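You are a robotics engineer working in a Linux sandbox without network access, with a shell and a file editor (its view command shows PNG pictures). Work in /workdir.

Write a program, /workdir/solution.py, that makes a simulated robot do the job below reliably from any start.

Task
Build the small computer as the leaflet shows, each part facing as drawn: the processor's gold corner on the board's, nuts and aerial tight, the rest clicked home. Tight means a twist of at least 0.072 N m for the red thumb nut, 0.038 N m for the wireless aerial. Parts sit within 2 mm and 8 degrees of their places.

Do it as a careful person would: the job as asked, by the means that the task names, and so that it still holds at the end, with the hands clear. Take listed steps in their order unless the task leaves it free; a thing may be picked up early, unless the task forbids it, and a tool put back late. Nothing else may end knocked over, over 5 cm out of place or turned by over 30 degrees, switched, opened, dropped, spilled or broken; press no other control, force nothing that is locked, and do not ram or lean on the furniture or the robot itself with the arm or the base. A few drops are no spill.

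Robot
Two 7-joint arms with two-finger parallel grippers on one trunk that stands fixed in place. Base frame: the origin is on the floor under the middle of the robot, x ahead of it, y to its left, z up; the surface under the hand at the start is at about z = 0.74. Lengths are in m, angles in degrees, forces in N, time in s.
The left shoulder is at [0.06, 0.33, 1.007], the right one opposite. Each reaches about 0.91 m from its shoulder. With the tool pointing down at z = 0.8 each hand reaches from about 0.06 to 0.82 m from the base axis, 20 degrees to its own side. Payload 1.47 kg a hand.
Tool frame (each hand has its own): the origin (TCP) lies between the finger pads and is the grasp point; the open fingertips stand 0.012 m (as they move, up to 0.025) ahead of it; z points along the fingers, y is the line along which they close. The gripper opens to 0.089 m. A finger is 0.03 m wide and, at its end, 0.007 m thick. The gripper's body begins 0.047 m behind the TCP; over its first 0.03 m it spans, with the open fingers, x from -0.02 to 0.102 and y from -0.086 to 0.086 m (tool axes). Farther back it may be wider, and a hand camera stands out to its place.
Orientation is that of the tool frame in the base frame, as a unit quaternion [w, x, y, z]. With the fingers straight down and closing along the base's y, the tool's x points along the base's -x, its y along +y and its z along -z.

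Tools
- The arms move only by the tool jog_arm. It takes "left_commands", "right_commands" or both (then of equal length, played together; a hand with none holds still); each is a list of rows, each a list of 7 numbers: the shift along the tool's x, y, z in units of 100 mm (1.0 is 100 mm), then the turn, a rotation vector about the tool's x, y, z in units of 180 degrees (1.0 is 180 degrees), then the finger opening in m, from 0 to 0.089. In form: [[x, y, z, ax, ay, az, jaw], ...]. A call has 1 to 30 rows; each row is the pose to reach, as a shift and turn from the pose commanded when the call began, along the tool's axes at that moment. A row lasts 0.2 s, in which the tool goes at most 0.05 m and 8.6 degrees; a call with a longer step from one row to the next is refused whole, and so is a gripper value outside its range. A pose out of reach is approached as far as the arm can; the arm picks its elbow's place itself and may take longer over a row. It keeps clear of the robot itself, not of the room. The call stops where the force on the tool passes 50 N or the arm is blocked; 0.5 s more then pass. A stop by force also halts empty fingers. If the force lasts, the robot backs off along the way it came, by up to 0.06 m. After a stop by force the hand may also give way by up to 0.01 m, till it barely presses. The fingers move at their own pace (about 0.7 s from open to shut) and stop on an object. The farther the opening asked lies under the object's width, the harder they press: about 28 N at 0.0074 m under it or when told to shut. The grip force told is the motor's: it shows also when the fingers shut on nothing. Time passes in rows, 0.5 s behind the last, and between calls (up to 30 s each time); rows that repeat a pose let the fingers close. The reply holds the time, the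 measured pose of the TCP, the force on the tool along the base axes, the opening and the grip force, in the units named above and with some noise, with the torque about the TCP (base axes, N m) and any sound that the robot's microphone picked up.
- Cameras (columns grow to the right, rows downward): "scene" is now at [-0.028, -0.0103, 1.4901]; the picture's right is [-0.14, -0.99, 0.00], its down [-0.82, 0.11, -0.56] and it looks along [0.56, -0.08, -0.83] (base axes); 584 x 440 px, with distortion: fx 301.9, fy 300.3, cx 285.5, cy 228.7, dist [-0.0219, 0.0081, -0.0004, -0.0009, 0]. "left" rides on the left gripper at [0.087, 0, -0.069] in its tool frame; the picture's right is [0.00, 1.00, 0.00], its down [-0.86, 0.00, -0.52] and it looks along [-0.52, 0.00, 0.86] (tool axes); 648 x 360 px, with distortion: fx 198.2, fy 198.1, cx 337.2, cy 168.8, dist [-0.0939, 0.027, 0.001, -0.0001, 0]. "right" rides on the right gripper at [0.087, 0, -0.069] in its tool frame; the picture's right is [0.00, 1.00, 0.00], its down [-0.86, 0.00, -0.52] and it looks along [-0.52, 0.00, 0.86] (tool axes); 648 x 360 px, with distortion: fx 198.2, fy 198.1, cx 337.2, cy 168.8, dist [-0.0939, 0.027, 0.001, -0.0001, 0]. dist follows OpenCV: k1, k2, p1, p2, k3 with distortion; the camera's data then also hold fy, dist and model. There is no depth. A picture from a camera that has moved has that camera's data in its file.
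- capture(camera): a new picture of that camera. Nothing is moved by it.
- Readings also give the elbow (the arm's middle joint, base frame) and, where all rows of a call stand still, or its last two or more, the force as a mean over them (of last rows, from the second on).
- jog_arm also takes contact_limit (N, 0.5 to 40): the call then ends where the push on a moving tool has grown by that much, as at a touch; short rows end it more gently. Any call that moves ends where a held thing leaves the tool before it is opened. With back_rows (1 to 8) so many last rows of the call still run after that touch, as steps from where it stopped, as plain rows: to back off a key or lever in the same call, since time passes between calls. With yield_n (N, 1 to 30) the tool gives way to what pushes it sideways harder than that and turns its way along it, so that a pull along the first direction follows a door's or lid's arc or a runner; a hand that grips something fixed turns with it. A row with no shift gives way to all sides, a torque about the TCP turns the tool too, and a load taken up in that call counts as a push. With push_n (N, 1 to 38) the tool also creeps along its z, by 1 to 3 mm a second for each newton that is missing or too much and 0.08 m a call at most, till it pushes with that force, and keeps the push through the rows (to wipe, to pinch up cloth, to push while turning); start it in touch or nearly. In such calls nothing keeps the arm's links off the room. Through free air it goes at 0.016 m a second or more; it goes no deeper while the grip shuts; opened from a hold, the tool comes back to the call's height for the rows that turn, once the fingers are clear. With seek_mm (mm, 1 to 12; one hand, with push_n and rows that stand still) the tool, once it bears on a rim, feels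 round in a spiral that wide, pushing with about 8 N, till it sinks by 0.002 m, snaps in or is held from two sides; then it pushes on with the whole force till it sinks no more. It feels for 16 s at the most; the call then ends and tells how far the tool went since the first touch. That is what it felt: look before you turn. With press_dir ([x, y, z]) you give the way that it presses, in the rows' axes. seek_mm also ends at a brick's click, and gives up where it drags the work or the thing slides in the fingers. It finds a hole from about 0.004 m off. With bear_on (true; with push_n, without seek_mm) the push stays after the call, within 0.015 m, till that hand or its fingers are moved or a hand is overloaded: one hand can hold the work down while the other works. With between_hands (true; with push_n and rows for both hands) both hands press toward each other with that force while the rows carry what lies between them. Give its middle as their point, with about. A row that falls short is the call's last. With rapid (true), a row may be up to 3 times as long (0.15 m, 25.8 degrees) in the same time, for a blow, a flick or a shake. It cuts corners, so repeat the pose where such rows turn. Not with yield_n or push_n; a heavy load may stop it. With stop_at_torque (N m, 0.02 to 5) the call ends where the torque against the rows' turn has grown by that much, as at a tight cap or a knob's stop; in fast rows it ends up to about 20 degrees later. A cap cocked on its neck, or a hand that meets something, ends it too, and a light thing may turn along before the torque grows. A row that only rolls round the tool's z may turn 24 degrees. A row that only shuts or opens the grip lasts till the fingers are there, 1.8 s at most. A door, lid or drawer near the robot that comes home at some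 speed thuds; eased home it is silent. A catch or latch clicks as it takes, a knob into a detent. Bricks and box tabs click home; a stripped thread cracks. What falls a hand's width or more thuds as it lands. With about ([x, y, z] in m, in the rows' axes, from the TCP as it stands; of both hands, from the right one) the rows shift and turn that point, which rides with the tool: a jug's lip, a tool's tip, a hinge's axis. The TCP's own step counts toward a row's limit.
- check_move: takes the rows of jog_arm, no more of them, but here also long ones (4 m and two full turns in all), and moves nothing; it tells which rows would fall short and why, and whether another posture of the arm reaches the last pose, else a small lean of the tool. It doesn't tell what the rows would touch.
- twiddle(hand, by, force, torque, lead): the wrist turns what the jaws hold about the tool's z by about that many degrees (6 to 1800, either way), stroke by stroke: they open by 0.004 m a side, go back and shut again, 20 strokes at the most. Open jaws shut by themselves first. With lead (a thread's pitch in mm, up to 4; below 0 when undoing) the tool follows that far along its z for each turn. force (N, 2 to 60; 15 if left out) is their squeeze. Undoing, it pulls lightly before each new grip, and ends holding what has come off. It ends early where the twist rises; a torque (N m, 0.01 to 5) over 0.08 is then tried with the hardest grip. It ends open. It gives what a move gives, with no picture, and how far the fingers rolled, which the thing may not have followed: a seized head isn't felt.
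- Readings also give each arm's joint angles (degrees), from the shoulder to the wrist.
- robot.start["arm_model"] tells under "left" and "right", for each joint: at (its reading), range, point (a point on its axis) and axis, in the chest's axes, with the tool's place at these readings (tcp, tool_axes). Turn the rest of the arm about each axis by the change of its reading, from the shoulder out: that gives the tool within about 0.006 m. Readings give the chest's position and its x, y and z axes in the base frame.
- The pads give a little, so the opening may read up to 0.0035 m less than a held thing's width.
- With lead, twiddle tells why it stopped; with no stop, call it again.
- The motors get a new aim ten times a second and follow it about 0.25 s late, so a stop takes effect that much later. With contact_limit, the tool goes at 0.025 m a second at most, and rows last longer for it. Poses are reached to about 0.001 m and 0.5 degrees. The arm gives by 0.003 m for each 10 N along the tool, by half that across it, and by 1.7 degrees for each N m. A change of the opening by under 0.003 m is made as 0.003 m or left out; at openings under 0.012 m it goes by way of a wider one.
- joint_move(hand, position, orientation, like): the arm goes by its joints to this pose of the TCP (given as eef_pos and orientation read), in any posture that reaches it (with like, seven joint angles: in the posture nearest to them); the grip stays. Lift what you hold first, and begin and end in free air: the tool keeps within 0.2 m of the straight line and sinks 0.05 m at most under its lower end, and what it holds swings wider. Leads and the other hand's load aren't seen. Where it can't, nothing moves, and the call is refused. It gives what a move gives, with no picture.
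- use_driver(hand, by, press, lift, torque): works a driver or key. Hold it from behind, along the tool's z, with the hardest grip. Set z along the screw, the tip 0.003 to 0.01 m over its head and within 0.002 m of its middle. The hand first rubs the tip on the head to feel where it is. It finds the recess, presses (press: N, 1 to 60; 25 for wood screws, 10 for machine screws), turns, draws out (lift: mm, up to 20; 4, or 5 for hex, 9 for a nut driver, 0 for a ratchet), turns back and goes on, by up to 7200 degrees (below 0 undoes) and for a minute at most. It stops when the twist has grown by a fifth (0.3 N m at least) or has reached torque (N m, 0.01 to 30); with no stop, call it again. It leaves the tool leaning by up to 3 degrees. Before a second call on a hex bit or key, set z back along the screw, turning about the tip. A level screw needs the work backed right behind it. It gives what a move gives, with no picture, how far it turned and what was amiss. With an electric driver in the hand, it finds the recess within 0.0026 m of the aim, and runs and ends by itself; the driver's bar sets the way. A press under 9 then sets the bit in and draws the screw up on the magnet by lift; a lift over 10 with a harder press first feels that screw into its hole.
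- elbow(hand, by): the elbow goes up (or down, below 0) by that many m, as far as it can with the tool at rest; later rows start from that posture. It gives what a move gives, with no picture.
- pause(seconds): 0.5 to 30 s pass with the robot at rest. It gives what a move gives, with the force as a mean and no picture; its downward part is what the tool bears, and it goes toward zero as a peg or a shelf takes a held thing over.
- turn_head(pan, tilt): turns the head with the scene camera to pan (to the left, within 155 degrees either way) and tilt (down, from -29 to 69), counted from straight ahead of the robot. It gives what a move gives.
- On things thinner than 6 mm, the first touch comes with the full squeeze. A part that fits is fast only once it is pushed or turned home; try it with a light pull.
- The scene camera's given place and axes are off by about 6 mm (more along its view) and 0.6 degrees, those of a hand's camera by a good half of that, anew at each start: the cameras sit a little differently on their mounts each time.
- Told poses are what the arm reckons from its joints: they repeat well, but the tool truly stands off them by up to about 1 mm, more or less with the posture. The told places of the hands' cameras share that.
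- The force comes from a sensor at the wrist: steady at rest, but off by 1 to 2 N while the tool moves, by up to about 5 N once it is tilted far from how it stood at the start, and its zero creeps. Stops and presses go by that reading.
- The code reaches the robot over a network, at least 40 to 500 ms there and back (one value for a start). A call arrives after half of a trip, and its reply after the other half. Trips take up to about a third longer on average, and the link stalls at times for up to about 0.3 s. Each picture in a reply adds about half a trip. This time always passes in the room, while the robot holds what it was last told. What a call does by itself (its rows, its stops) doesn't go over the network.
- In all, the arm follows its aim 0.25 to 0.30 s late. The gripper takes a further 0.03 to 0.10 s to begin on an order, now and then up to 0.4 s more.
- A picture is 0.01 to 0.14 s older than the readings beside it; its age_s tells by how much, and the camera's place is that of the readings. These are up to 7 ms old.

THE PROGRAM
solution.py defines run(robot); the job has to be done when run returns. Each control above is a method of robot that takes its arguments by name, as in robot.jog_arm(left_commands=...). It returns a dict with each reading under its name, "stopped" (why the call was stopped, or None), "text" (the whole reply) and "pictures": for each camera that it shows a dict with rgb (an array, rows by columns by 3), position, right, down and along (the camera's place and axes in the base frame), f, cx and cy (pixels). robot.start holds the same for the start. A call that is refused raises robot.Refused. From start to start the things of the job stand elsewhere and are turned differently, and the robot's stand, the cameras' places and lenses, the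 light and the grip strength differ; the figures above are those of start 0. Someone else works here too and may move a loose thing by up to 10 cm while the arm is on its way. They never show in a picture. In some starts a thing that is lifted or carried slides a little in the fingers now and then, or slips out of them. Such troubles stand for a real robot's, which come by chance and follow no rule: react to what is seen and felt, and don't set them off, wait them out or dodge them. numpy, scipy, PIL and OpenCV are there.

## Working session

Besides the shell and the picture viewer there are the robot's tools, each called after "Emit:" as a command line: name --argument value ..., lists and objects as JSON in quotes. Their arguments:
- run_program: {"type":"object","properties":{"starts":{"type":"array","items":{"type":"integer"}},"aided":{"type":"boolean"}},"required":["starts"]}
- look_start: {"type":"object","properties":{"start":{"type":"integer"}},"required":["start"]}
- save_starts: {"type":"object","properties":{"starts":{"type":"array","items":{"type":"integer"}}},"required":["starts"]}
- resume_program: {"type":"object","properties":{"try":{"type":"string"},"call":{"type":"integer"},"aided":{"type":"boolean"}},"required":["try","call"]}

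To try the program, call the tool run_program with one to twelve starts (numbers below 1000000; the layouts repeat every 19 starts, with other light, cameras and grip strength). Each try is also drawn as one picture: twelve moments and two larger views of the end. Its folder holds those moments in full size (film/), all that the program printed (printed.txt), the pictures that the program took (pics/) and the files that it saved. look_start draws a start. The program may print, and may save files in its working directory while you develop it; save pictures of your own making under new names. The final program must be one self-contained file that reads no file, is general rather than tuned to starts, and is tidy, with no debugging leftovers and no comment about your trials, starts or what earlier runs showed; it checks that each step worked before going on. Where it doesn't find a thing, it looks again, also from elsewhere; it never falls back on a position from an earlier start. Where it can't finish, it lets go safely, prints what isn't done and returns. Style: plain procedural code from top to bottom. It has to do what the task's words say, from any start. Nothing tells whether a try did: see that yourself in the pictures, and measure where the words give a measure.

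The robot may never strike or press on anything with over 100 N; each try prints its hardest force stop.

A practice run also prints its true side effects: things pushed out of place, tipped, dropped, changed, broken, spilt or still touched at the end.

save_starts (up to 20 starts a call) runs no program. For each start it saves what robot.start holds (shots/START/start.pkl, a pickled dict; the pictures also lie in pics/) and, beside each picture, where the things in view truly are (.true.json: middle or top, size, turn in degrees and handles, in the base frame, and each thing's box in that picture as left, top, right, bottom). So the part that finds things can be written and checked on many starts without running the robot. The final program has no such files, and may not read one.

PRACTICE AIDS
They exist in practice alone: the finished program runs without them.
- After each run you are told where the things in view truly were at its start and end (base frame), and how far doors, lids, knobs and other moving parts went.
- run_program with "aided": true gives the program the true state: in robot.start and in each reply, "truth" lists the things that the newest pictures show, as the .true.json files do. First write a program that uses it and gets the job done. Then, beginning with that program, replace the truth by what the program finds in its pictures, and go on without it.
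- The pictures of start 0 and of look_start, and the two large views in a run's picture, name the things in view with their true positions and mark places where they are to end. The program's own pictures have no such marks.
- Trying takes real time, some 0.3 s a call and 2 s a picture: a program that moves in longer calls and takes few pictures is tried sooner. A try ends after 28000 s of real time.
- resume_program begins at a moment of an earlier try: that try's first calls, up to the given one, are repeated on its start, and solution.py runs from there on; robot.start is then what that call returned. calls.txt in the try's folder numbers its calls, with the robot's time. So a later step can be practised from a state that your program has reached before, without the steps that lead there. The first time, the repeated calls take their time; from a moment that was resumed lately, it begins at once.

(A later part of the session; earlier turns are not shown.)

View /workdir/pics/a.png

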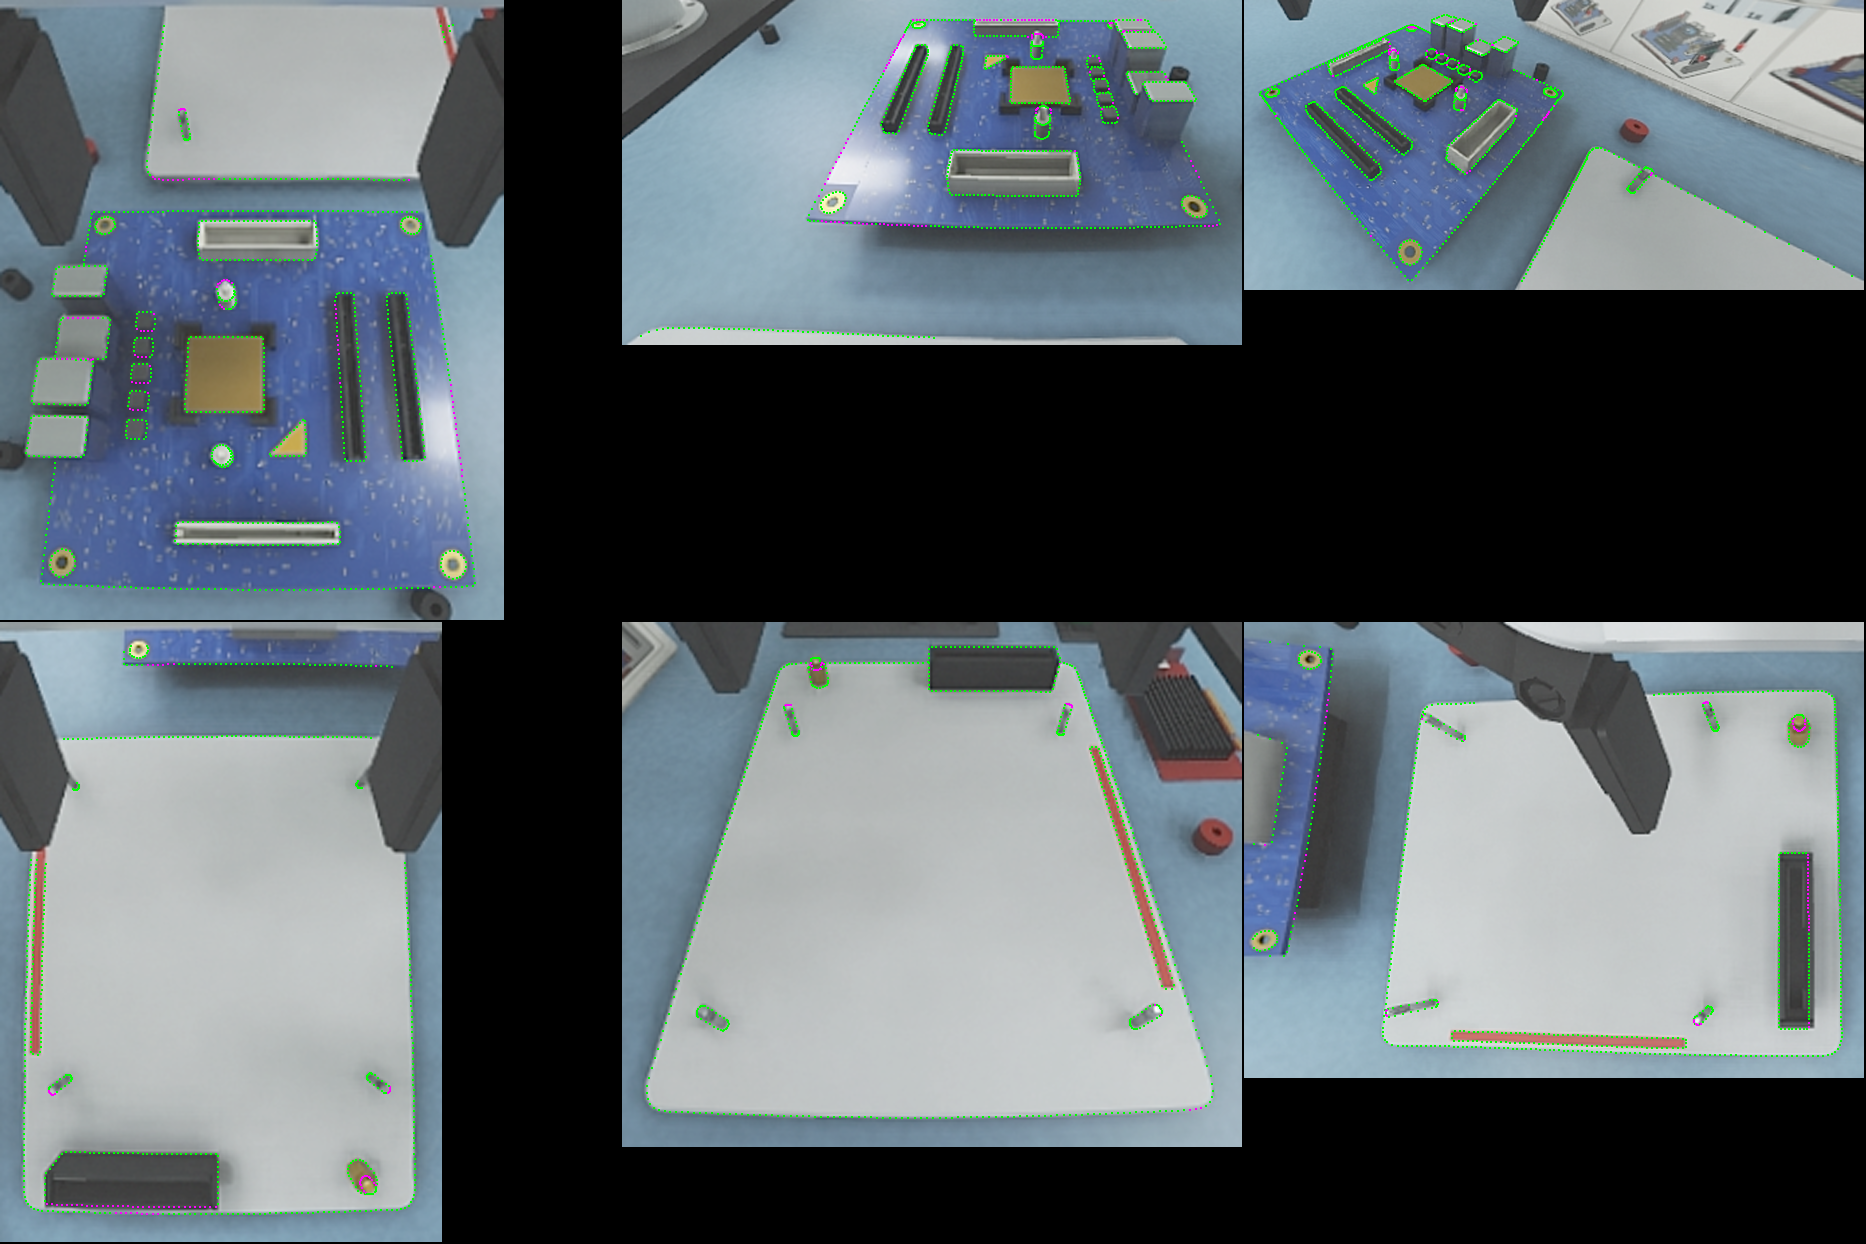

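```bash
cd /workdir; ls; ls src dev runs; cat src/a_geometry.py
```

```text
dev
pics
runs
shots
solution.py
src
start0
dev:
base0.py
cal0.py
e1.py
e2.py
e3.py
e4.py
e5.py
f1.py
g.py
meas.py
sf.py

runs:
002_start1
003_start0
004_start3
005_start3
006_start3
007_start3

src:
a_geometry.py
c_fit.py
"""Builds the small computer of the leaflet with a two-armed robot.

Lengths are in mm and angles in degrees. A pose is a 4 x 4 matrix in the base frame.
"""
import itertools

import cv2
import numpy as np
from scipy.spatial.transform import Rotation

# ---------------------------------------------------------------- poses


def shift(x=0.0, y=0.0, z=0.0):
    pose = np.eye(4)
    pose[:3, 3] = x, y, z
    return pose


def turn(x=0.0, y=0.0, z=0.0):
    pose = np.eye(4)
    pose[:3, :3] = cv2.Rodrigues(np.radians([x, y, z]))[0]
    return pose


def from_six(six):
    return shift(*six[:3]) @ turn(*six[3:6])


def to_six(pose):
    return np.r_[pose[:3, 3], Rotation.from_matrix(pose[:3, :3]).as_rotvec(degrees=True)]


def inverse(pose):
    return np.linalg.inv(pose)


def apply(pose, points):
    return np.asarray(points, float) @ pose[:3, :3].T + pose[:3, 3]


def length(vectors):
    return np.linalg.norm(vectors, axis=-1)


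def heading(pose):
    return np.degrees(np.arctan2(pose[1, 0], pose[0, 0]))


def wrap(angle, period=360.0):
    return (angle + period / 2) % period - period / 2


def at_height(pose, z):
    return shift(z=z - pose[2, 3]) @ pose


# ---------------------------------------------------------------- shapes

# For each material, a mix of red, green and blue that is higher on it than beside it.
CONTRAST = {"black": (-1, -1, -1), "red": (1, -0.8, -0.5), "gold": (1, 0, -1), "white": (1, 0, -0.3),
            "blue": (0, -1, 0.6), "any": (0, 0, 0), "unseen": (0, 0, 0)}


def prism(outline, low, high, material):
    """A convex solid over a counter-clockwise outline."""
    outline = np.array(outline, float)
    count = len(outline)
    foot, top = np.c_[outline, [low] * count], np.c_[outline, [high] * count]
    up = np.tile([0.0, 0.0, 1.0], (count, 1))
    sides = np.cross(np.roll(foot, -1, 0) - foot, up)
    sides /= length(sides)[:, None]
    edges = np.vstack([np.stack([foot, np.roll(foot, -1, 0), sides, -up], 1),
                       np.stack([top, np.roll(top, -1, 0), sides, up], 1),
                       np.stack([foot, top, sides, np.roll(sides, 1, 0)], 1)])
    corners = np.vstack([foot, top])
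    return {"edges": edges, "corners": corners, "material": material,
            "middle": corners.mean(0), "radius": length(corners - corners.mean(0)).max(),
            "normals": np.vstack([sides, up[0], -up[0]]), "limits": np.r_[(sides * foot).sum(1), high, -low]}


def box(x0, x1, y0, y1, z0, z1, material="unseen"):
    return prism([(x0, y0), (x1, y0), (x1, y1), (x0, y1)], z0, z1, material)


def block(x, y, half_x, half_y, z0, z1, material="unseen"):
    return box(x - half_x, x + half_x, y - half_y, y + half_y, z0, z1, material)


def rod(x, y, radius, z0, z1, material="unseen"):
    angles = np.radians(np.arange(0, 360, 18))
    return prism(np.c_[x + radius * np.cos(angles), y + radius * np.sin(angles)], z0, z1, material)


def plate(half_x, half_y, radius, z0, z1, material):
    """A rectangle with rounded corners."""
    angles = np.radians([90 * quarter + part for quarter in range(4) for part in (0.1, 30, 60, 89.9)])
    ring = np.c_[np.cos(angles), np.sin(angles)]
    return prism(np.sign(ring) * [half_x - radius, half_y - radius] + radius * ring, z0, z1, material)


def tip_depth(opening):
    """How far the fingertips stand ahead of the TCP; they swing on 55 mm links."""
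    return np.sqrt(55.0 ** 2 - (opening / 2 - 9.0) ** 2) - 30.0


def gripper_shape(opening):
    tip, half = tip_depth(opening), opening / 2
    solids = [box(-22, 22, -45, 45, -80, -45), box(-38, 38, -52, 52, -150, -80)]
    for side in (-1, 1):
        solids += [block(0, side * (half + 3.5), 15, 3.5, tip - 40, tip),
                   block(0, side * (half + 7), 15, 7, tip - 55, tip - 16),
                   block(0, side * (half + 16), 12, 10, tip - 70, tip - 40),
                   block(0, side * (half + 30), 10, 16, -100, tip - 58)]
    return solids
```

```bash
cd /workdir; cat src/c_fit.py; cat dev/sf.py; cat dev/f1.py
```

```text
# ---------------------------------------------------------------- fitting shapes to pictures


def project(lens, points):
    """Pixels of points given in the camera's frame."""
    fx, fy, cx, cy, k1, k2, p1, p2 = lens
    depth = np.maximum(points[..., 2], 1.0)
    x, y = np.clip(points[..., 0] / depth, -5, 5), np.clip(points[..., 1] / depth, -5, 5)
    r2 = x * x + y * y
    scale = 1 + r2 * (k1 + r2 * k2)
    return np.stack([fx * (x * scale + 2 * p1 * x * y + p2 * (r2 + 2 * x * x)) + cx,
                     fy * (y * scale + p1 * (r2 + 2 * y * y) + 2 * p2 * x * y) + cy], -1)


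def sample(image, pixels):
    """The image at an array of pixels with two leading axes; zero outside the picture."""
    return cv2.remap(image, np.clip(pixels, -9, 9999).astype(np.float32), None, cv2.INTER_LINEAR)


def hidden(points, eye, solids, grow):
    """Which points have one of the solids, grown by a margin, between them and the eye."""
    result = np.zeros(len(points), bool)
    rays = (points - eye) / length(points - eye)[:, None]
    for solid in solids:
        middle = solid["middle"] - eye
        near = np.flatnonzero(middle @ middle - (rays @ middle) ** 2 < (solid["radius"] + 2 * abs(grow)) ** 2)
        start = solid["normals"] @ eye - solid["limits"] - grow
        slope = (points[near] - eye) @ solid["normals"].T + 1e-9
        enter = np.where(slope < 0, -start / slope, 0).max(1, initial=0)
        leave = np.where(slope > 0, -start / slope, 1).min(1, initial=1)
        result[near[enter < leave]] = True
    return result


def in_sight(view, points, others=()):
    """Which points of the base frame the view shows, past its own gripper and other things."""
    pixels = project(view["lens"], apply(inverse(view["pose"]), points))
    seen = ((pixels > 4) & (pixels < np.array(view["image"].shape[1::-1]) - 5)).all(1)
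    for shape, pose in [(gripper_shape(view["opening"]), view["tool"]), *others]:
        back = inverse(pose)
        seen[seen] = ~hidden(apply(back, points[seen]), apply(back, view["pose"][:3, 3]), shape, 1.2)
    return seen


def outline(view, shape, pose, others=()):
    """Points on the visible outlines of a shape's solids, with their outward directions in the picture."""
    drawn = [solid for solid in shape if solid["material"] != "unseen"]
    edges = np.vstack([solid["edges"] for solid in drawn])
    contrast = np.vstack([[CONTRAST[solid["material"]]] * len(solid["edges"]) for solid in drawn])
    to_camera = inverse(view["pose"]) @ pose
    eye = inverse(to_camera)[:3, 3]
    facing = ((eye - edges[:, :1]) * edges[:, 2:]).sum(2) > 0
    ends = edges[:, :2] - eye
    ends /= length(ends)[..., None]
    span = view["lens"][0] * length(ends[:, 0] - ends[:, 1])
    counts = np.where(facing[:, 0] != facing[:, 1], np.ceil(span / 2 - 0.15), 0).astype(int)
    edge = np.repeat(np.arange(len(edges)), counts)
    along = (np.arange(len(edge)) - (np.cumsum(counts) - counts)[edge] + 0.5) / counts[edge]
    run = edges[edge, 1] - edges[edge, 0]
    points = edges[edge, 0] + along[:, None] * run
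    keep = in_sight(view, apply(pose, points), others)
    keep[keep] = ~hidden(points[keep], eye, shape, -0.1)
    points, run, edge, along = points[keep], run[keep], edge[keep], along[keep]
    pixels = project(view["lens"], apply(to_camera, points))
    tangent = project(view["lens"], apply(to_camera, points + 1e-3 * run)) - pixels
    normal = tangent[:, ::-1] * [1, -1] / (length(tangent)[:, None] + 1e-12)
    outward = np.cross(run, points - eye)
    outward *= (np.sign((outward * edges[edge, 2:].sum(1)).sum(1)) / length(outward))[:, None]
    outward = project(view["lens"], apply(to_camera, points + 0.1 * outward)) - pixels
    normal *= np.where((normal * outward).sum(1) < 0, -1, 1)[:, None]
    return {"points": points, "pixels": pixels, "normal": normal, "contrast": contrast[edge],
            "edge": edge, "along": along,  # DEV
            "weight": span[edge] / counts[edge] / 2}


def edge_strength(view, line, pixels, spread):
    """Change of colour across the outline at trial pixels (one row a point), where its sense fits the material."""
    tangent = line["normal"][:, None, ::-1] * [1, -1]
    slopes = [sum(sample(image, pixels + step * tangent) for step in spread) for image in view["slopes"]]
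    inward = -(slopes[0] * line["normal"][:, None, :1] + slopes[1] * line["normal"][:, None, 1:]) / len(spread)
    return length(inward), (inward * line["contrast"][:, None]).sum(2) >= 0


def match_edges(view, shape, pose, reach, others=()):
    """The outline, with the offset in pixels from each point to the picture's edge nearby."""
    line = outline(view, shape, pose, others)
    if not len(line["points"]):
        return dict(line, offset=np.zeros(0), trust=np.zeros(0))
    steps = np.arange(-2 * reach - 0.5, 2 * reach + 0.6, 0.5)
    trials = line["pixels"][:, None] + steps[:, None] * line["normal"][:, None]
    strength, sensible = edge_strength(view, line, trials, (-1.5, 0, 1.5))
    before, here, after = strength[:, :-2], strength[:, 1:-1], strength[:, 2:]
    peak = (here > before) & (here >= after) & sensible[:, 1:-1]
    merit = peak * here * np.exp(-0.5 * (steps[1:-1] / reach) ** 2)
    best = np.arange(len(merit)), merit.argmax(1)
    bend = np.maximum(2 * here[best] - before[best] - after[best], 1e-6)
    line["offset"] = steps[1:-1][best[1]] + np.clip(0.25 * (after[best] - before[best]) / bend, -0.25, 0.25)
    line["trust"] = peak[best] * np.clip((here[best] - view["grain"]) / 6, 0, 1)
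    return line


def misses(line, lens, to_camera):
    moved = project(lens, apply(to_camera, line["points"])) - line["pixels"]
    return (moved * line["normal"]).sum(1) - line["offset"]


def least_misses(errors, weight, values, leeway, scale):
    """Robust Gauss-Newton steps; each value is drawn toward zero by its leeway."""
    first = errors(values)
    slope = np.stack([(errors(values + 0.01 * step) - first) / 0.01 for step in np.eye(len(values))], 1)
    pull, change = 1 / np.square(leeway), np.zeros(len(values))
    for _ in range(6):
        firm = weight / (1 + ((first + slope @ change) / scale) ** 2)
        change = -np.linalg.solve((slope.T * firm) @ slope + np.diag(pull), (slope.T * firm) @ first + pull * values)
    return values + change


def support(lines):
    """The share of the outlines that lies on edges of the pictures."""
    found = sum((line["weight"] * line["trust"] * (abs(line["offset"]) < 0.8)).sum() for line in lines)
    return found / (sum(line["weight"].sum() for line in lines) + 2)


def refine(shape, pose, views, leeway, others=(), reach=2.5):
    """The pose near the given one whose outlines fit the views best, and its support.

    The leeway tells how far it may stray along and about each of its own axes.
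    """
    six = np.zeros(6)
    for width in (reach, reach, 0.5 * reach + 0.5, 1.0, 1.0):
        lines = [match_edges(view, shape, pose @ from_six(six), width, others) for view in views]
        starts = [inverse(view["pose"]) @ pose for view in views]

        def errors(values):
            return np.concatenate([misses(line, view["lens"], start @ from_six(values))
                                   for line, view, start in zip(lines, views, starts)])
        weight = np.concatenate([line["weight"] * line["trust"] for line in lines])
        six = least_misses(errors, weight, six, leeway, 0.4 * width)
    return pose @ from_six(six), support(lines)


def search(shape, poses, views, offsets, others=()):
    """Among the poses, each moved by each of the offsets, the one with most edges under its outlines."""
    best, best_score = poses[0], -1.0
    for pose in poses:
        score, total = np.zeros(len(offsets)), 2.0
        for view in views:
            line = outline(view, shape, pose, others)
            line = {key: value[::1 + len(value) // 250] for key, value in line.items()}
            if len(line["points"]):
                points = apply(pose, line["points"])[:, None] + offsets
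                pixels = project(view["lens"], apply(inverse(view["pose"]), points))
                strength, sensible = edge_strength(view, line, pixels, (0,))
                score += line["weight"] @ (sensible * strength / (strength + 10))
                total += line["weight"].sum()
        if score.max() / total > best_score:
            best, best_score = shift(*offsets[score.argmax()]) @ pose, score.max() / total
    return best


def lattice(step, *spans):
    """Offsets on a grid that reaches each span either way."""
    return np.array(list(itertools.product(*[step * np.arange(-(span // step), span // step + 1) for span in spans])))


def make_view(picture, mount, correction, opening):
    """A hand camera's picture with its corrected pose and lens, and the pose of the tool that carries it."""
    told = shift(*(1000 * np.array(picture["position"])))
    told[:3, :3] = Rotation.from_matrix(np.c_[picture["right"], picture["down"], picture["along"]]).as_matrix()
    image = picture["rgb"].astype(np.float32)
    smooth = cv2.GaussianBlur(image, (0, 0), 0.6)
    slopes = [cv2.Scharr(smooth, -1, 1, 0, scale=1 / 32), cv2.Scharr(smooth, -1, 0, 1, scale=1 / 32)]
    view = {"told": told, "tool": told @ inverse(mount), "opening": opening, "image": image, "slopes": slopes,
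            "told_lens": np.r_[picture["f"], picture["fy"], picture["cx"], picture["cy"], picture["dist"][:4]],
            "grain": 1.5 * np.median(length(slopes[0][::4, ::4]))}
    return corrected(view, correction)


def corrected(view, correction):
    """The view with the camera shifted, turned and its focal length and centre changed by nine values."""
    lens = view["told_lens"] + np.r_[correction[6], correction[6:9], 0, 0, 0, 0]
    return dict(view, pose=view["told"] @ from_six(correction), lens=lens)

import re,glob,pickle,time
for f in ['a_geometry','c_fit']: exec(open(f'/workdir/src/{f}.py').read())
from g import load,save,grid
np.set_printoptions(suppress=True,linewidth=160,precision=2)
MR=np.eye(4); MR[:3,:3]=np.array([[0,1,0],[-0.8556,0,-0.5176],[-0.5176,0,0.8556]]).T
MOUNT={'right':shift(86.9,-0.6,-69.08)@MR,'left':shift(86.4,-1.0,-69.1)@MR}
def V(p,c):
    d=load(p); h=d['cam']
    if h=='scene': return None
    return make_view(d,MOUNT[h],np.array(c,float),1000*d['read'][h+'_width'])
def draw(view,items,s=4,pad=12,maxw=900,others=()):
    L=[match_edges(view,sh,T,1.0,[o for j,o in enumerate(items) if j!=i]+list(others)) for i,(sh,T) in enumerate(items)]
    P=np.vstack([l['pixels'] for l in L])
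    if not len(P): return np.zeros((10,10,3),np.uint8)
    lo=np.maximum(P.min(0)-pad,0).astype(int); hi=(P.max(0)+pad).astype(int)
    im=(255*(view['image'][lo[1]:hi[1],lo[0]:hi[0]]/255)**0.6).astype(np.uint8); s=min(s,maxw/max(im.shape[:2]))
    im=cv2.resize(im,None,fx=s,fy=s,interpolation=cv2.INTER_CUBIC)
    for l in L:
        for p,t,o in zip(l['pixels'],l['trust'],l['offset']):
            q=((p-lo+0.5)*s-0.5).round().astype(int); im[max(q[1]-1,0):q[1]+1,max(q[0]-1,0):q[0]+1]=(0,255,0) if t>0.3 and abs(o)<0.8 else (255,0,255)
    return im[::-1,::-1].copy()
def shapefit(objs,views,corr0,free_corr=True,sig=1.0,its=(2,1.5,1,1,1),vs=(0.4,0.4,0.4,0.1,0.1,0.1),name='a',cols=3,maxw=620,show=None):
    """objs: list of (text, pose, leeway); text has {name=value} or {name} fields"""
    par={}
    for t,_,_ in objs:
        for n,v in re.findall(r'\{(\w+)=([-\d.]+)\}',t): par[n]=float(v)
    names=list(par); p0=np.array([par[n] for n in names]); codes=[compile(re.sub(r'\{(\w+)(=[-\d.]+)?\}',r'P_\1',t),'m','eval') for t,_,_ in objs]
    def build(p): 
        g=dict(globals(),**{'P_'+n:v for n,v in zip(names,p)}); return [eval(c,g) for c in codes]
    ed=lambda sh:np.vstack([s['edges'] for s in sh if s['material']!='unseen'])
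    n=len(names); no=len(objs); nv=len(views)
    x=np.r_[np.zeros(n+6*no),corr0 if free_corr else np.zeros(9),np.zeros(6*nv)]; ic=n+6*no
    lee=np.r_[[sig]*n,np.concatenate([o[2] for o in objs]),[4,4,4,.4,.4,.4,1,1,1] if free_corr else [1e-3]*9,list(vs)*nv]
    def getview(x,k):
        v=corrected(views[k],x[ic:ic+9]) if free_corr else dict(views[k]); D=v['tool']@from_six(x[ic+9+6*k:ic+15+6*k])@inverse(v['tool']); v['pose']=D@v['pose']; v['tool']=D@v['tool']; return v
    for reach in its:
        shapes=build(p0+x[:n]); E0=[ed(s) for s in shapes]; dE=[[ed(s) for s in build(p0+x[:n]+0.01*e)] for e in np.eye(n)]
        poses=[o[1]@from_six(x[n+6*i:n+6*i+6]) for i,o in enumerate(objs)]
        R=[];J=[];W=[]
        for k in range(nv):
            v=getview(x,k)
            for i in range(no):
                l=match_edges(v,shapes[i],poses[i],reach,[(shapes[j],poses[j]) for j in range(no) if j!=i])
                if not len(l['points']): continue
                def f(x,E=None):
                    v=getview(x,k); ll=l if E is None else dict(l,points=E[l['edge'],0]+l['along'][:,None]*(E[l['edge'],1]-E[l['edge'],0]))
                    return misses(ll,v['lens'],inverse(v['pose'])@objs[i][1]@from_six(x[n+6*i:n+6*i+6]))
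                r=f(x); j=np.zeros((len(r),len(x)),np.float32)
                for a in range(n):
                    if np.abs(dE[a][i]-E0[i]).max()>0: j[:,a]=(f(x,dE[a][i])-r)/0.01
                for a in [*range(n+6*i,n+6*i+6),*range(ic,ic+9),*range(ic+9+6*k,ic+15+6*k)]:
                    y=x.copy(); y[a]+=0.01; j[:,a]=(f(y)-r)/0.01
                R.append(r);J.append(j);W.append(l['weight']*l['trust'])
        R=np.concatenate(R);J=np.vstack(J).astype(float);W=np.concatenate(W); d=np.zeros(len(x))
        for _ in range(4):
            w=W/(1+((R+J@d)/(0.4*reach))**2); H=(J.T*w)@J+np.diag(1/lee**2); d=-np.linalg.solve(H,(J.T*w)@R+x/lee**2)
        x=x+d
    sd=np.sqrt(np.diag(np.linalg.inv(H)))
    print('median miss',np.median(abs(R+J@d)[W>0.5]).round(3),len(R))
    print(' '.join(f'{a}={b:.2f}({c:.1f})' for a,b,c in zip(names,p0+x[:n],sd)))
    poses=[o[1]@from_six(x[n+6*i:n+6*i+6]) for i,o in enumerate(objs)]; shapes=build(p0+x[:n])
    for i,T in enumerate(poses): print('pose',to_six(T),x[n+6*i:n+6*i+6])
    if free_corr: print('corr',x[ic:ic+9],sd[ic:ic+9])
    print('view sd',x[ic+9:].reshape(-1,6).std(0))
    save(name,grid([draw(getview(x,k),list(zip(shapes,poses)),6,maxw=maxw) for k in (show or range(nv))],cols))
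    return x[ic:ic+9],poses
X3=np.array([1.01,2.87,-3.72,0.42,0,0.04,-0.8,-0.75,-0.91])
def AB(c=X3): return [V(p,c) for p in sorted(glob.glob('/workdir/runs/005_start3/snap*'))],[V(p,c) for p in sorted(glob.glob('/workdir/runs/007_start3/snap*'))]
from sf import *
A,B=AB()
board='''[block(0,0,{bh=85},{bh},-1.6,0,"blue"),*[rod(x,y,{rr=5.3},0,0.1,"gold") for x in (-77,77) for y in (-77,77)],
 block({cx=0},{cy=14},{ch=16.7},{ch},{cz=4.5}-0.2,{cz},"gold"), prism([({t0=-34.5},{t1=-20.5}),({t2=-19.5},{t1}),({t0},{t3=-5.5})],0,0.1,"gold"),
 block({mx=0},{m1=-38},{ml=36.5},{mw=3},0,{mh=7},"black"),block({mx},{m2=-62},{ml},{mw},0,{mh},"black"),
 block({gx=-64},{gy=0},{gw=3.7},{gl=31.5},0,{gh=10},"white"),block({px=63},{py=0},{pw=7.3},{pl=27.8},0,{ph=12},"white"),
 *[rod(s*{pin=35},{piny=14},{pr=4},0,{pz=12},"white") for s in (-1,1)],*[rod(s*{pin},{piny},{pr2=1.8},{pz},{pz2=20},"white") for s in (-1,1)],
 *[block(x*{qs=12},{qy=51},{qh=3.8},{qh},0,{qz=4},"any") for x in (-2,-1,0,1,2)],
 *[s for x0,x1,z in [({a0=-38},{a1=-23},{az=26}),({b0=-19},{b1=-1},{bz=30}),({c0=2},{c1=21},{dz=16}),({d0=26},{d1=40},{ez=28})] for s in [box(x0,x1,{iy=63},{jy=85},0,z-0.2),box(x0,x1,{iy},{jy},z-0.2,z,"white")]]]'''
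frame='''[plate({fx=124},{fy=99},{fr=8},{ft=-4},0,"white"),box({s0=-85},{s1=45},{s2=-96.5},{s3=-91.5},0,{sz=0.2},"red"),
 block({dx=101},{dy=-39},{dw=7},{dl=39},0,{dh=22},"black"),rod({ax=101},{ay=70},{ar=5.2},0,{ah=12},"gold"),rod({ax},{ay},3,{ah},{ah2=19},"gold"),
 *[rod({bx=-20}+x,{by=0}+y,{sr=1.9},0,{sh=22},"any") for x in (-77,77) for y in (-77,77)]]'''
t=time.time()
shapefit([(board,shift(431.4,231.2,767.9)@turn(z=-90.3),[2,2,2,.2,.2,1]),(frame,shift(396.5,-13,753)@turn(z=-90.3),[2,2,2,.2,.2,1])],A[:18]+B[21:25]+B[29:31]+B[32:39],X3,show=[2,7,9,11,14,16])
print(time.time()-t)
```

```bash
cd /workdir; cat dev/base0.py; cat dev/g.py; cat dev/meas.py; cat solution.py | tail -60
```

```text
import numpy as np, cv2, pickle, time, os
from scipy.spatial.transform import Rotation as Rot
S={}
def quat2R(q): return Rot.from_quat([q[1],q[2],q[3],q[0]]).as_matrix()
def R2quat(R):
    q=Rot.from_matrix(R).as_quat(); return [float(q[3]),float(q[0]),float(q[1]),float(q[2])]
DOWN=np.diag([-1.,1,-1])
def Rz(a): return Rot.from_euler('z',a,degrees=True).as_matrix()
def Ry(a): return Rot.from_euler('y',a,degrees=True).as_matrix()
def Rx(a): return Rot.from_euler('x',a,degrees=True).as_matrix()
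def down(yaw=0,pitch=0): return Rz(yaw)@Ry(-pitch)@DOWN
def init(robot):
    S['robot']=robot; S['r']=robot.start; S['jaw']={h:min(0.089,robot.start[h+'_width']) for h in('left','right')}; S['n']=0
def pose(h): return np.array(S['r'][h+'_eef_pos']),quat2R(S['r'][h+'_orientation'])
def call(name,**k):
    r=getattr(S['robot'],name)(**k)
    if 'left_eef_pos' in r: S['r']=r
    return r
def move(h,p=None,R=None,jaw=None,step=0.04,hold=0,**k):
    while True:
        p0,R0=pose(h)
        p=p0 if p is None else np.array(p,float); R=R0 if R is None else R
        if jaw is not None: S['jaw'][h]=jaw
        d=R0.T@(p-p0); rv=Rot.from_matrix(R0.T@R).as_rotvec(degrees=True)
        n=max(1,int(np.ceil(max(np.linalg.norm(d)/step,np.linalg.norm(rv)/8.0))))
        rows=[list(d*10*i/n)+list(rv/180*i/n)+[S['jaw'][h]] for i in range(1,n+1)]
        rows+=[rows[-1]]*hold
        r=call('jog_arm',**{h+'_commands':[[float(x) for x in q] for q in rows[:30]]},**k)
        if r['stopped']: print('STOP',r['stopped'])
        if len(rows)<=30 or r['stopped']: return r
def snap(cam,tag=''):
    r=call('capture',camera=cam)
    d=dict(r['pictures'][cam]); d['cam']=cam
    d['read']={k:v for k,v in S['r'].items() if k not in('pictures','truth')}
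    d['truth']=r.get('truth')
    pickle.dump(d,open('snap_%03d_%s.pkl'%(S['n'],tag),'wb')); S['n']+=1
    return r
import numpy as np, cv2, pickle, glob, json
from scipy.spatial.transform import Rotation as Rot
def load(p): return pickle.load(open(p,'rb'))
def loadpic(p):
    d=json.load(open(p[:-4]+'.json')); d={k:(np.array(v,float) if isinstance(v,list) else v) for k,v in d.items()}
    d['rgb']=cv2.imread(p)[:,:,::-1].copy(); return d
def Rc(d):
    M=np.array([d['right'],d['down'],d['along']]).T
    u,_,v=np.linalg.svd(M); return u@v
def K(d): return np.array([[d['f'],0,d['cx']],[0,d['fy'],d['cy']],[0,0,1.]])
def proj(d,P):
    P=np.array(P,float); q=(P-d['position'])@Rc(d)
    x=q[...,0]/q[...,2]; y=q[...,1]/q[...,2]; k1,k2,p1,p2,k3=d['dist']; r=x*x+y*y
    f=1+r*(k1+r*(k2+r*k3))
    return np.stack([d['f']*(x*f+2*p1*x*y+p2*(r+2*x*x))+d['cx'],d['fy']*(y*f+p1*(r+2*y*y)+2*p2*x*y)+d['cy']],-1)
def ray(d,uv):
    n=cv2.undistortPointsIter(np.array(uv,float).reshape(-1,1,2),K(d),np.array(d['dist']),None,None,(3,50,1e-9)).reshape(-1,2)
    v=np.c_[n,np.ones(len(n))]@Rc(d).T
    return (v/np.linalg.norm(v,axis=1)[:,None]).reshape(np.shape(uv)[:-1]+(3,))
def onz(d,uv,z):
    v=ray(d,uv); return d['position']+v*((z-d['position'][2])/v[...,2])[...,None]
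def tri(obs):
    A=0;b=0
    for d,uv in obs:
        v=ray(d,uv); M=np.eye(3)-np.outer(v,v); A=A+M; b=b+M@d['position']
    return np.linalg.solve(A,b)
def save(name,rgb,s=1):
    if s!=1: rgb=cv2.resize(rgb,None,fx=s,fy=s,interpolation=cv2.INTER_CUBIC)
    cv2.imwrite('/workdir/pics/'+name+'.png',rgb[:,:,::-1] if rgb.ndim==3 else rgb)
def plane(d,o,u,v,w,h,res):
    a=(np.arange(int(w/res))+.5)*res-w/2; b=(np.arange(int(h/res))+.5)*res-h/2
    P=np.array(o)+a[None,:,None]*np.array(u)+b[:,None,None]*np.array(v)
    m=proj(d,P).astype(np.float32); m[((P-d['position'])@d['along'])<=0.01]=-9
    return cv2.remap(d['rgb'],m[...,0],m[...,1],cv2.INTER_CUBIC)
def grid(ims,n):
    h=max(i.shape[0] for i in ims); w=max(i.shape[1] for i in ims)
    ims=[cv2.copyMakeBorder(i if i.ndim==3 else np.dstack([i]*3),0,h-i.shape[0]+2,0,w-i.shape[1]+2,0) for i in ims]
    while len(ims)%n: ims.append(np.zeros_like(ims[0]))
    return np.vstack([np.hstack(ims[i:i+n]) for i in range(0,len(ims),n)])
from g import *
from cal0 import corr
X=np.array([1.01,2.87,-3.72,0.42,0,0.04,-0.8,-0.75,-0.91])
A=[corr(load(p),X) for p in sorted(glob.glob('../runs/005_start3/snap*'))]
B=[corr(load(p),X) for p in sorted(glob.glob('../runs/007_start3/snap*'))]
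def T(x,y,z,yaw):
    M=np.eye(4); M[:3,:3]=Rot.from_euler('z',yaw,degrees=True).as_matrix(); M[:3,3]=x,y,z; return M
def ortho(d,M,ax,val,ur,vr,s=5,tick=10,gam=0.6):
    u,v={'z':(0,1),'y':(0,2),'x':(1,2)}[ax]; c=np.zeros(3); c['xyz'.index(ax)]=val; c[u]=np.mean(ur); c[v]=np.mean(vr)
    im=plane(d,M[:3,3]+M[:3,:3]@c/1000,M[:3,u],-M[:3,v],(ur[1]-ur[0])/1000+1e-9,(vr[1]-vr[0])/1000+1e-9,0.001/s)
    im=(255*(im/255.)**gam).astype(np.uint8)
    for a in range(int(np.ceil(ur[0]/tick))*tick,int(ur[1])+1,tick):
        x=int((a-ur[0])*s); cv2.putText(im,str(a),(x-10,12),0,0.4,(255,255,0),1)
        for b in range(int(np.ceil(vr[0]/tick))*tick,int(vr[1])+1,tick):
            y=int((vr[1]-b)*s); cv2.drawMarker(im,(x,y),(255,0,255),cv2.MARKER_CROSS,5); cv2.putText(im,str(b),(0,y+4),0,0.4,(255,255,0),1)
    cv2.putText(im,f'{ax}={val}',(30,30),0,0.5,(0,255,0),1)
    return im
        p=p0 if p is None else np.array(p,float); R=R0 if R is None else R
        if jaw is not None: S['jaw'][h]=jaw
        d=R0.T@(p-p0); rv=Rot.from_matrix(R0.T@R).as_rotvec(degrees=True)
        n=max(1,int(np.ceil(max(np.linalg.norm(d)/step,np.linalg.norm(rv)/8.0))))
        rows=[list(d*10*i/n)+list(rv/180*i/n)+[S['jaw'][h]] for i in range(1,n+1)]
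        rows+=[rows[-1]]*hold
        r=call('jog_arm',**{h+'_commands':[[float(x) for x in q] for q in rows[:30]]},**k)
        if r['stopped']: print('STOP',r['stopped'])
        if len(rows)<=30 or r['stopped']: return r
def snap(cam,tag=''):
    r=call('capture',camera=cam)
    d=dict(r['pictures'][cam]); d['cam']=cam
    d['read']={k:v for k,v in S['r'].items() if k not in('pictures','truth')}
    d['truth']=r.get('truth')
    pickle.dump(d,open('snap_%03d_%s.pkl'%(S['n'],tag),'wb')); S['n']+=1
    return r
CAMP=np.array([0.087,0,-0.069])
def view(h,c,yaw,pitch,dist,tag,ang=38):
    R=down(yaw,pitch); a=np.array([-np.sin(np.radians(ang)),0,np.cos(np.radians(ang))])
    p=np.array(c)-R@(CAMP+a*dist)
    p0,R0=pose(h)
    if np.linalg.norm(p-p0)>0.07:
        move(h,[p0[0],p0[1],0.93]); move(h,[p[0],p[1],0.93],R)
    r=move(h,p,R,hold=2); e=np.linalg.norm(r[h+'_eef_pos']-p)
    print(tag,yaw,pitch,p.round(3),round(e,4))
    snap(h,tag)
def run(robot):
    init(robot); S['t0']=time.time()
    r=move('left',[0.25,0.55,1.05])
    for yaw,pi,d in [(0,-30,0.15),(0,0,0.14),(-90,15,0.14),(-180,15,0.14),(-270,15,0.14)]:
        view('right',[0.272,-0.205,0.757],yaw,pi,d,'cpu')
    for yaw,pi,d in [(-250,-30,0.16),(-250,15,0.16),(-160,15,0.16),(-70,15,0.16),(0,0,0.16)]:
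        view('right',[0.26,-0.366,0.765],yaw,pi,d,'sink')
    for yaw,pi,d in [(-10,-30,0.15),(-10,10,0.15)]:
        view('right',[0.344,-0.525,0.75],yaw,pi,d,'fan')
    for yaw,pi,d in [(0,-30,0.16),(0,15,0.16),(-90,15,0.16),(-180,15,0.16),(-270,15,0.16)]:
        view('right',[0.25,-0.095,0.75],yaw,pi,d,'gpu')
    for yaw,pi,d in [(-270,-30,0.125),(-270,20,0.125),(-180,0,0.125),(-90,0,0.125)]:
        view('right',[0.255,0.0,0.75],yaw,pi,d,'nut')
    for yaw,pi,d in [(-90,-30,0.125),(-90,20,0.125),(-180,20,0.125),(-270,20,0.125)]:
        view('right',[0.32,0.088,0.77],yaw,pi,d,'stud')
    for yaw,pi,d in [(-180,-30,0.14),(-180,10,0.14),(-90,20,0.14),(0,20,0.14)]:
        view('right',[0.363,-0.235,0.77],yaw,pi,d,'ram')
    for yaw,pi,d in [(0,20,0.14),(-90,20,0.135)]:
        view('right',[0.47,-0.115,0.76],yaw,pi,d,'post')
    for yaw,pi,d in [(-90,20,0.15)]:
        view('right',[0.475,-0.215,0.775],yaw,pi,d,'power')
    for yaw,pi,d in [(-90,-30,0.14),(-180,-30,0.14)]:
        view('right',[0.355,-0.115,0.775],yaw,pi,d,'dock')
    for c in [[0.385,0.23,0.775],[0.445,0.23,0.775],[0.432,0.165,0.78],[0.432,0.29,0.775]]:
        for yaw,pi,d in [(-90,-30,0.135),(-180,-20,0.15)]:
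            view('right',c,yaw,pi,d,'board')
    move('right',[0.42,0.1,0.95],down(-180)); move('right',[0.42,-0.05,1.05],down(-270,55))
    for yaw in [0,90]:
        for j in [0.089,0.04,0.012]:
            move('left',[0.42,0.12,0.93],down(yaw),jaw=j,hold=5); snap('right','grip')
    move('left',[0.25,0.55,1.05])
    move('right',[0.40,0.0,0.80],down(-270))
    for j in [0.089,0.07,0.05,0.035,0.02,0.012,0.0]:
        move('right',jaw=j,hold=5); snap('right','jaw')
```

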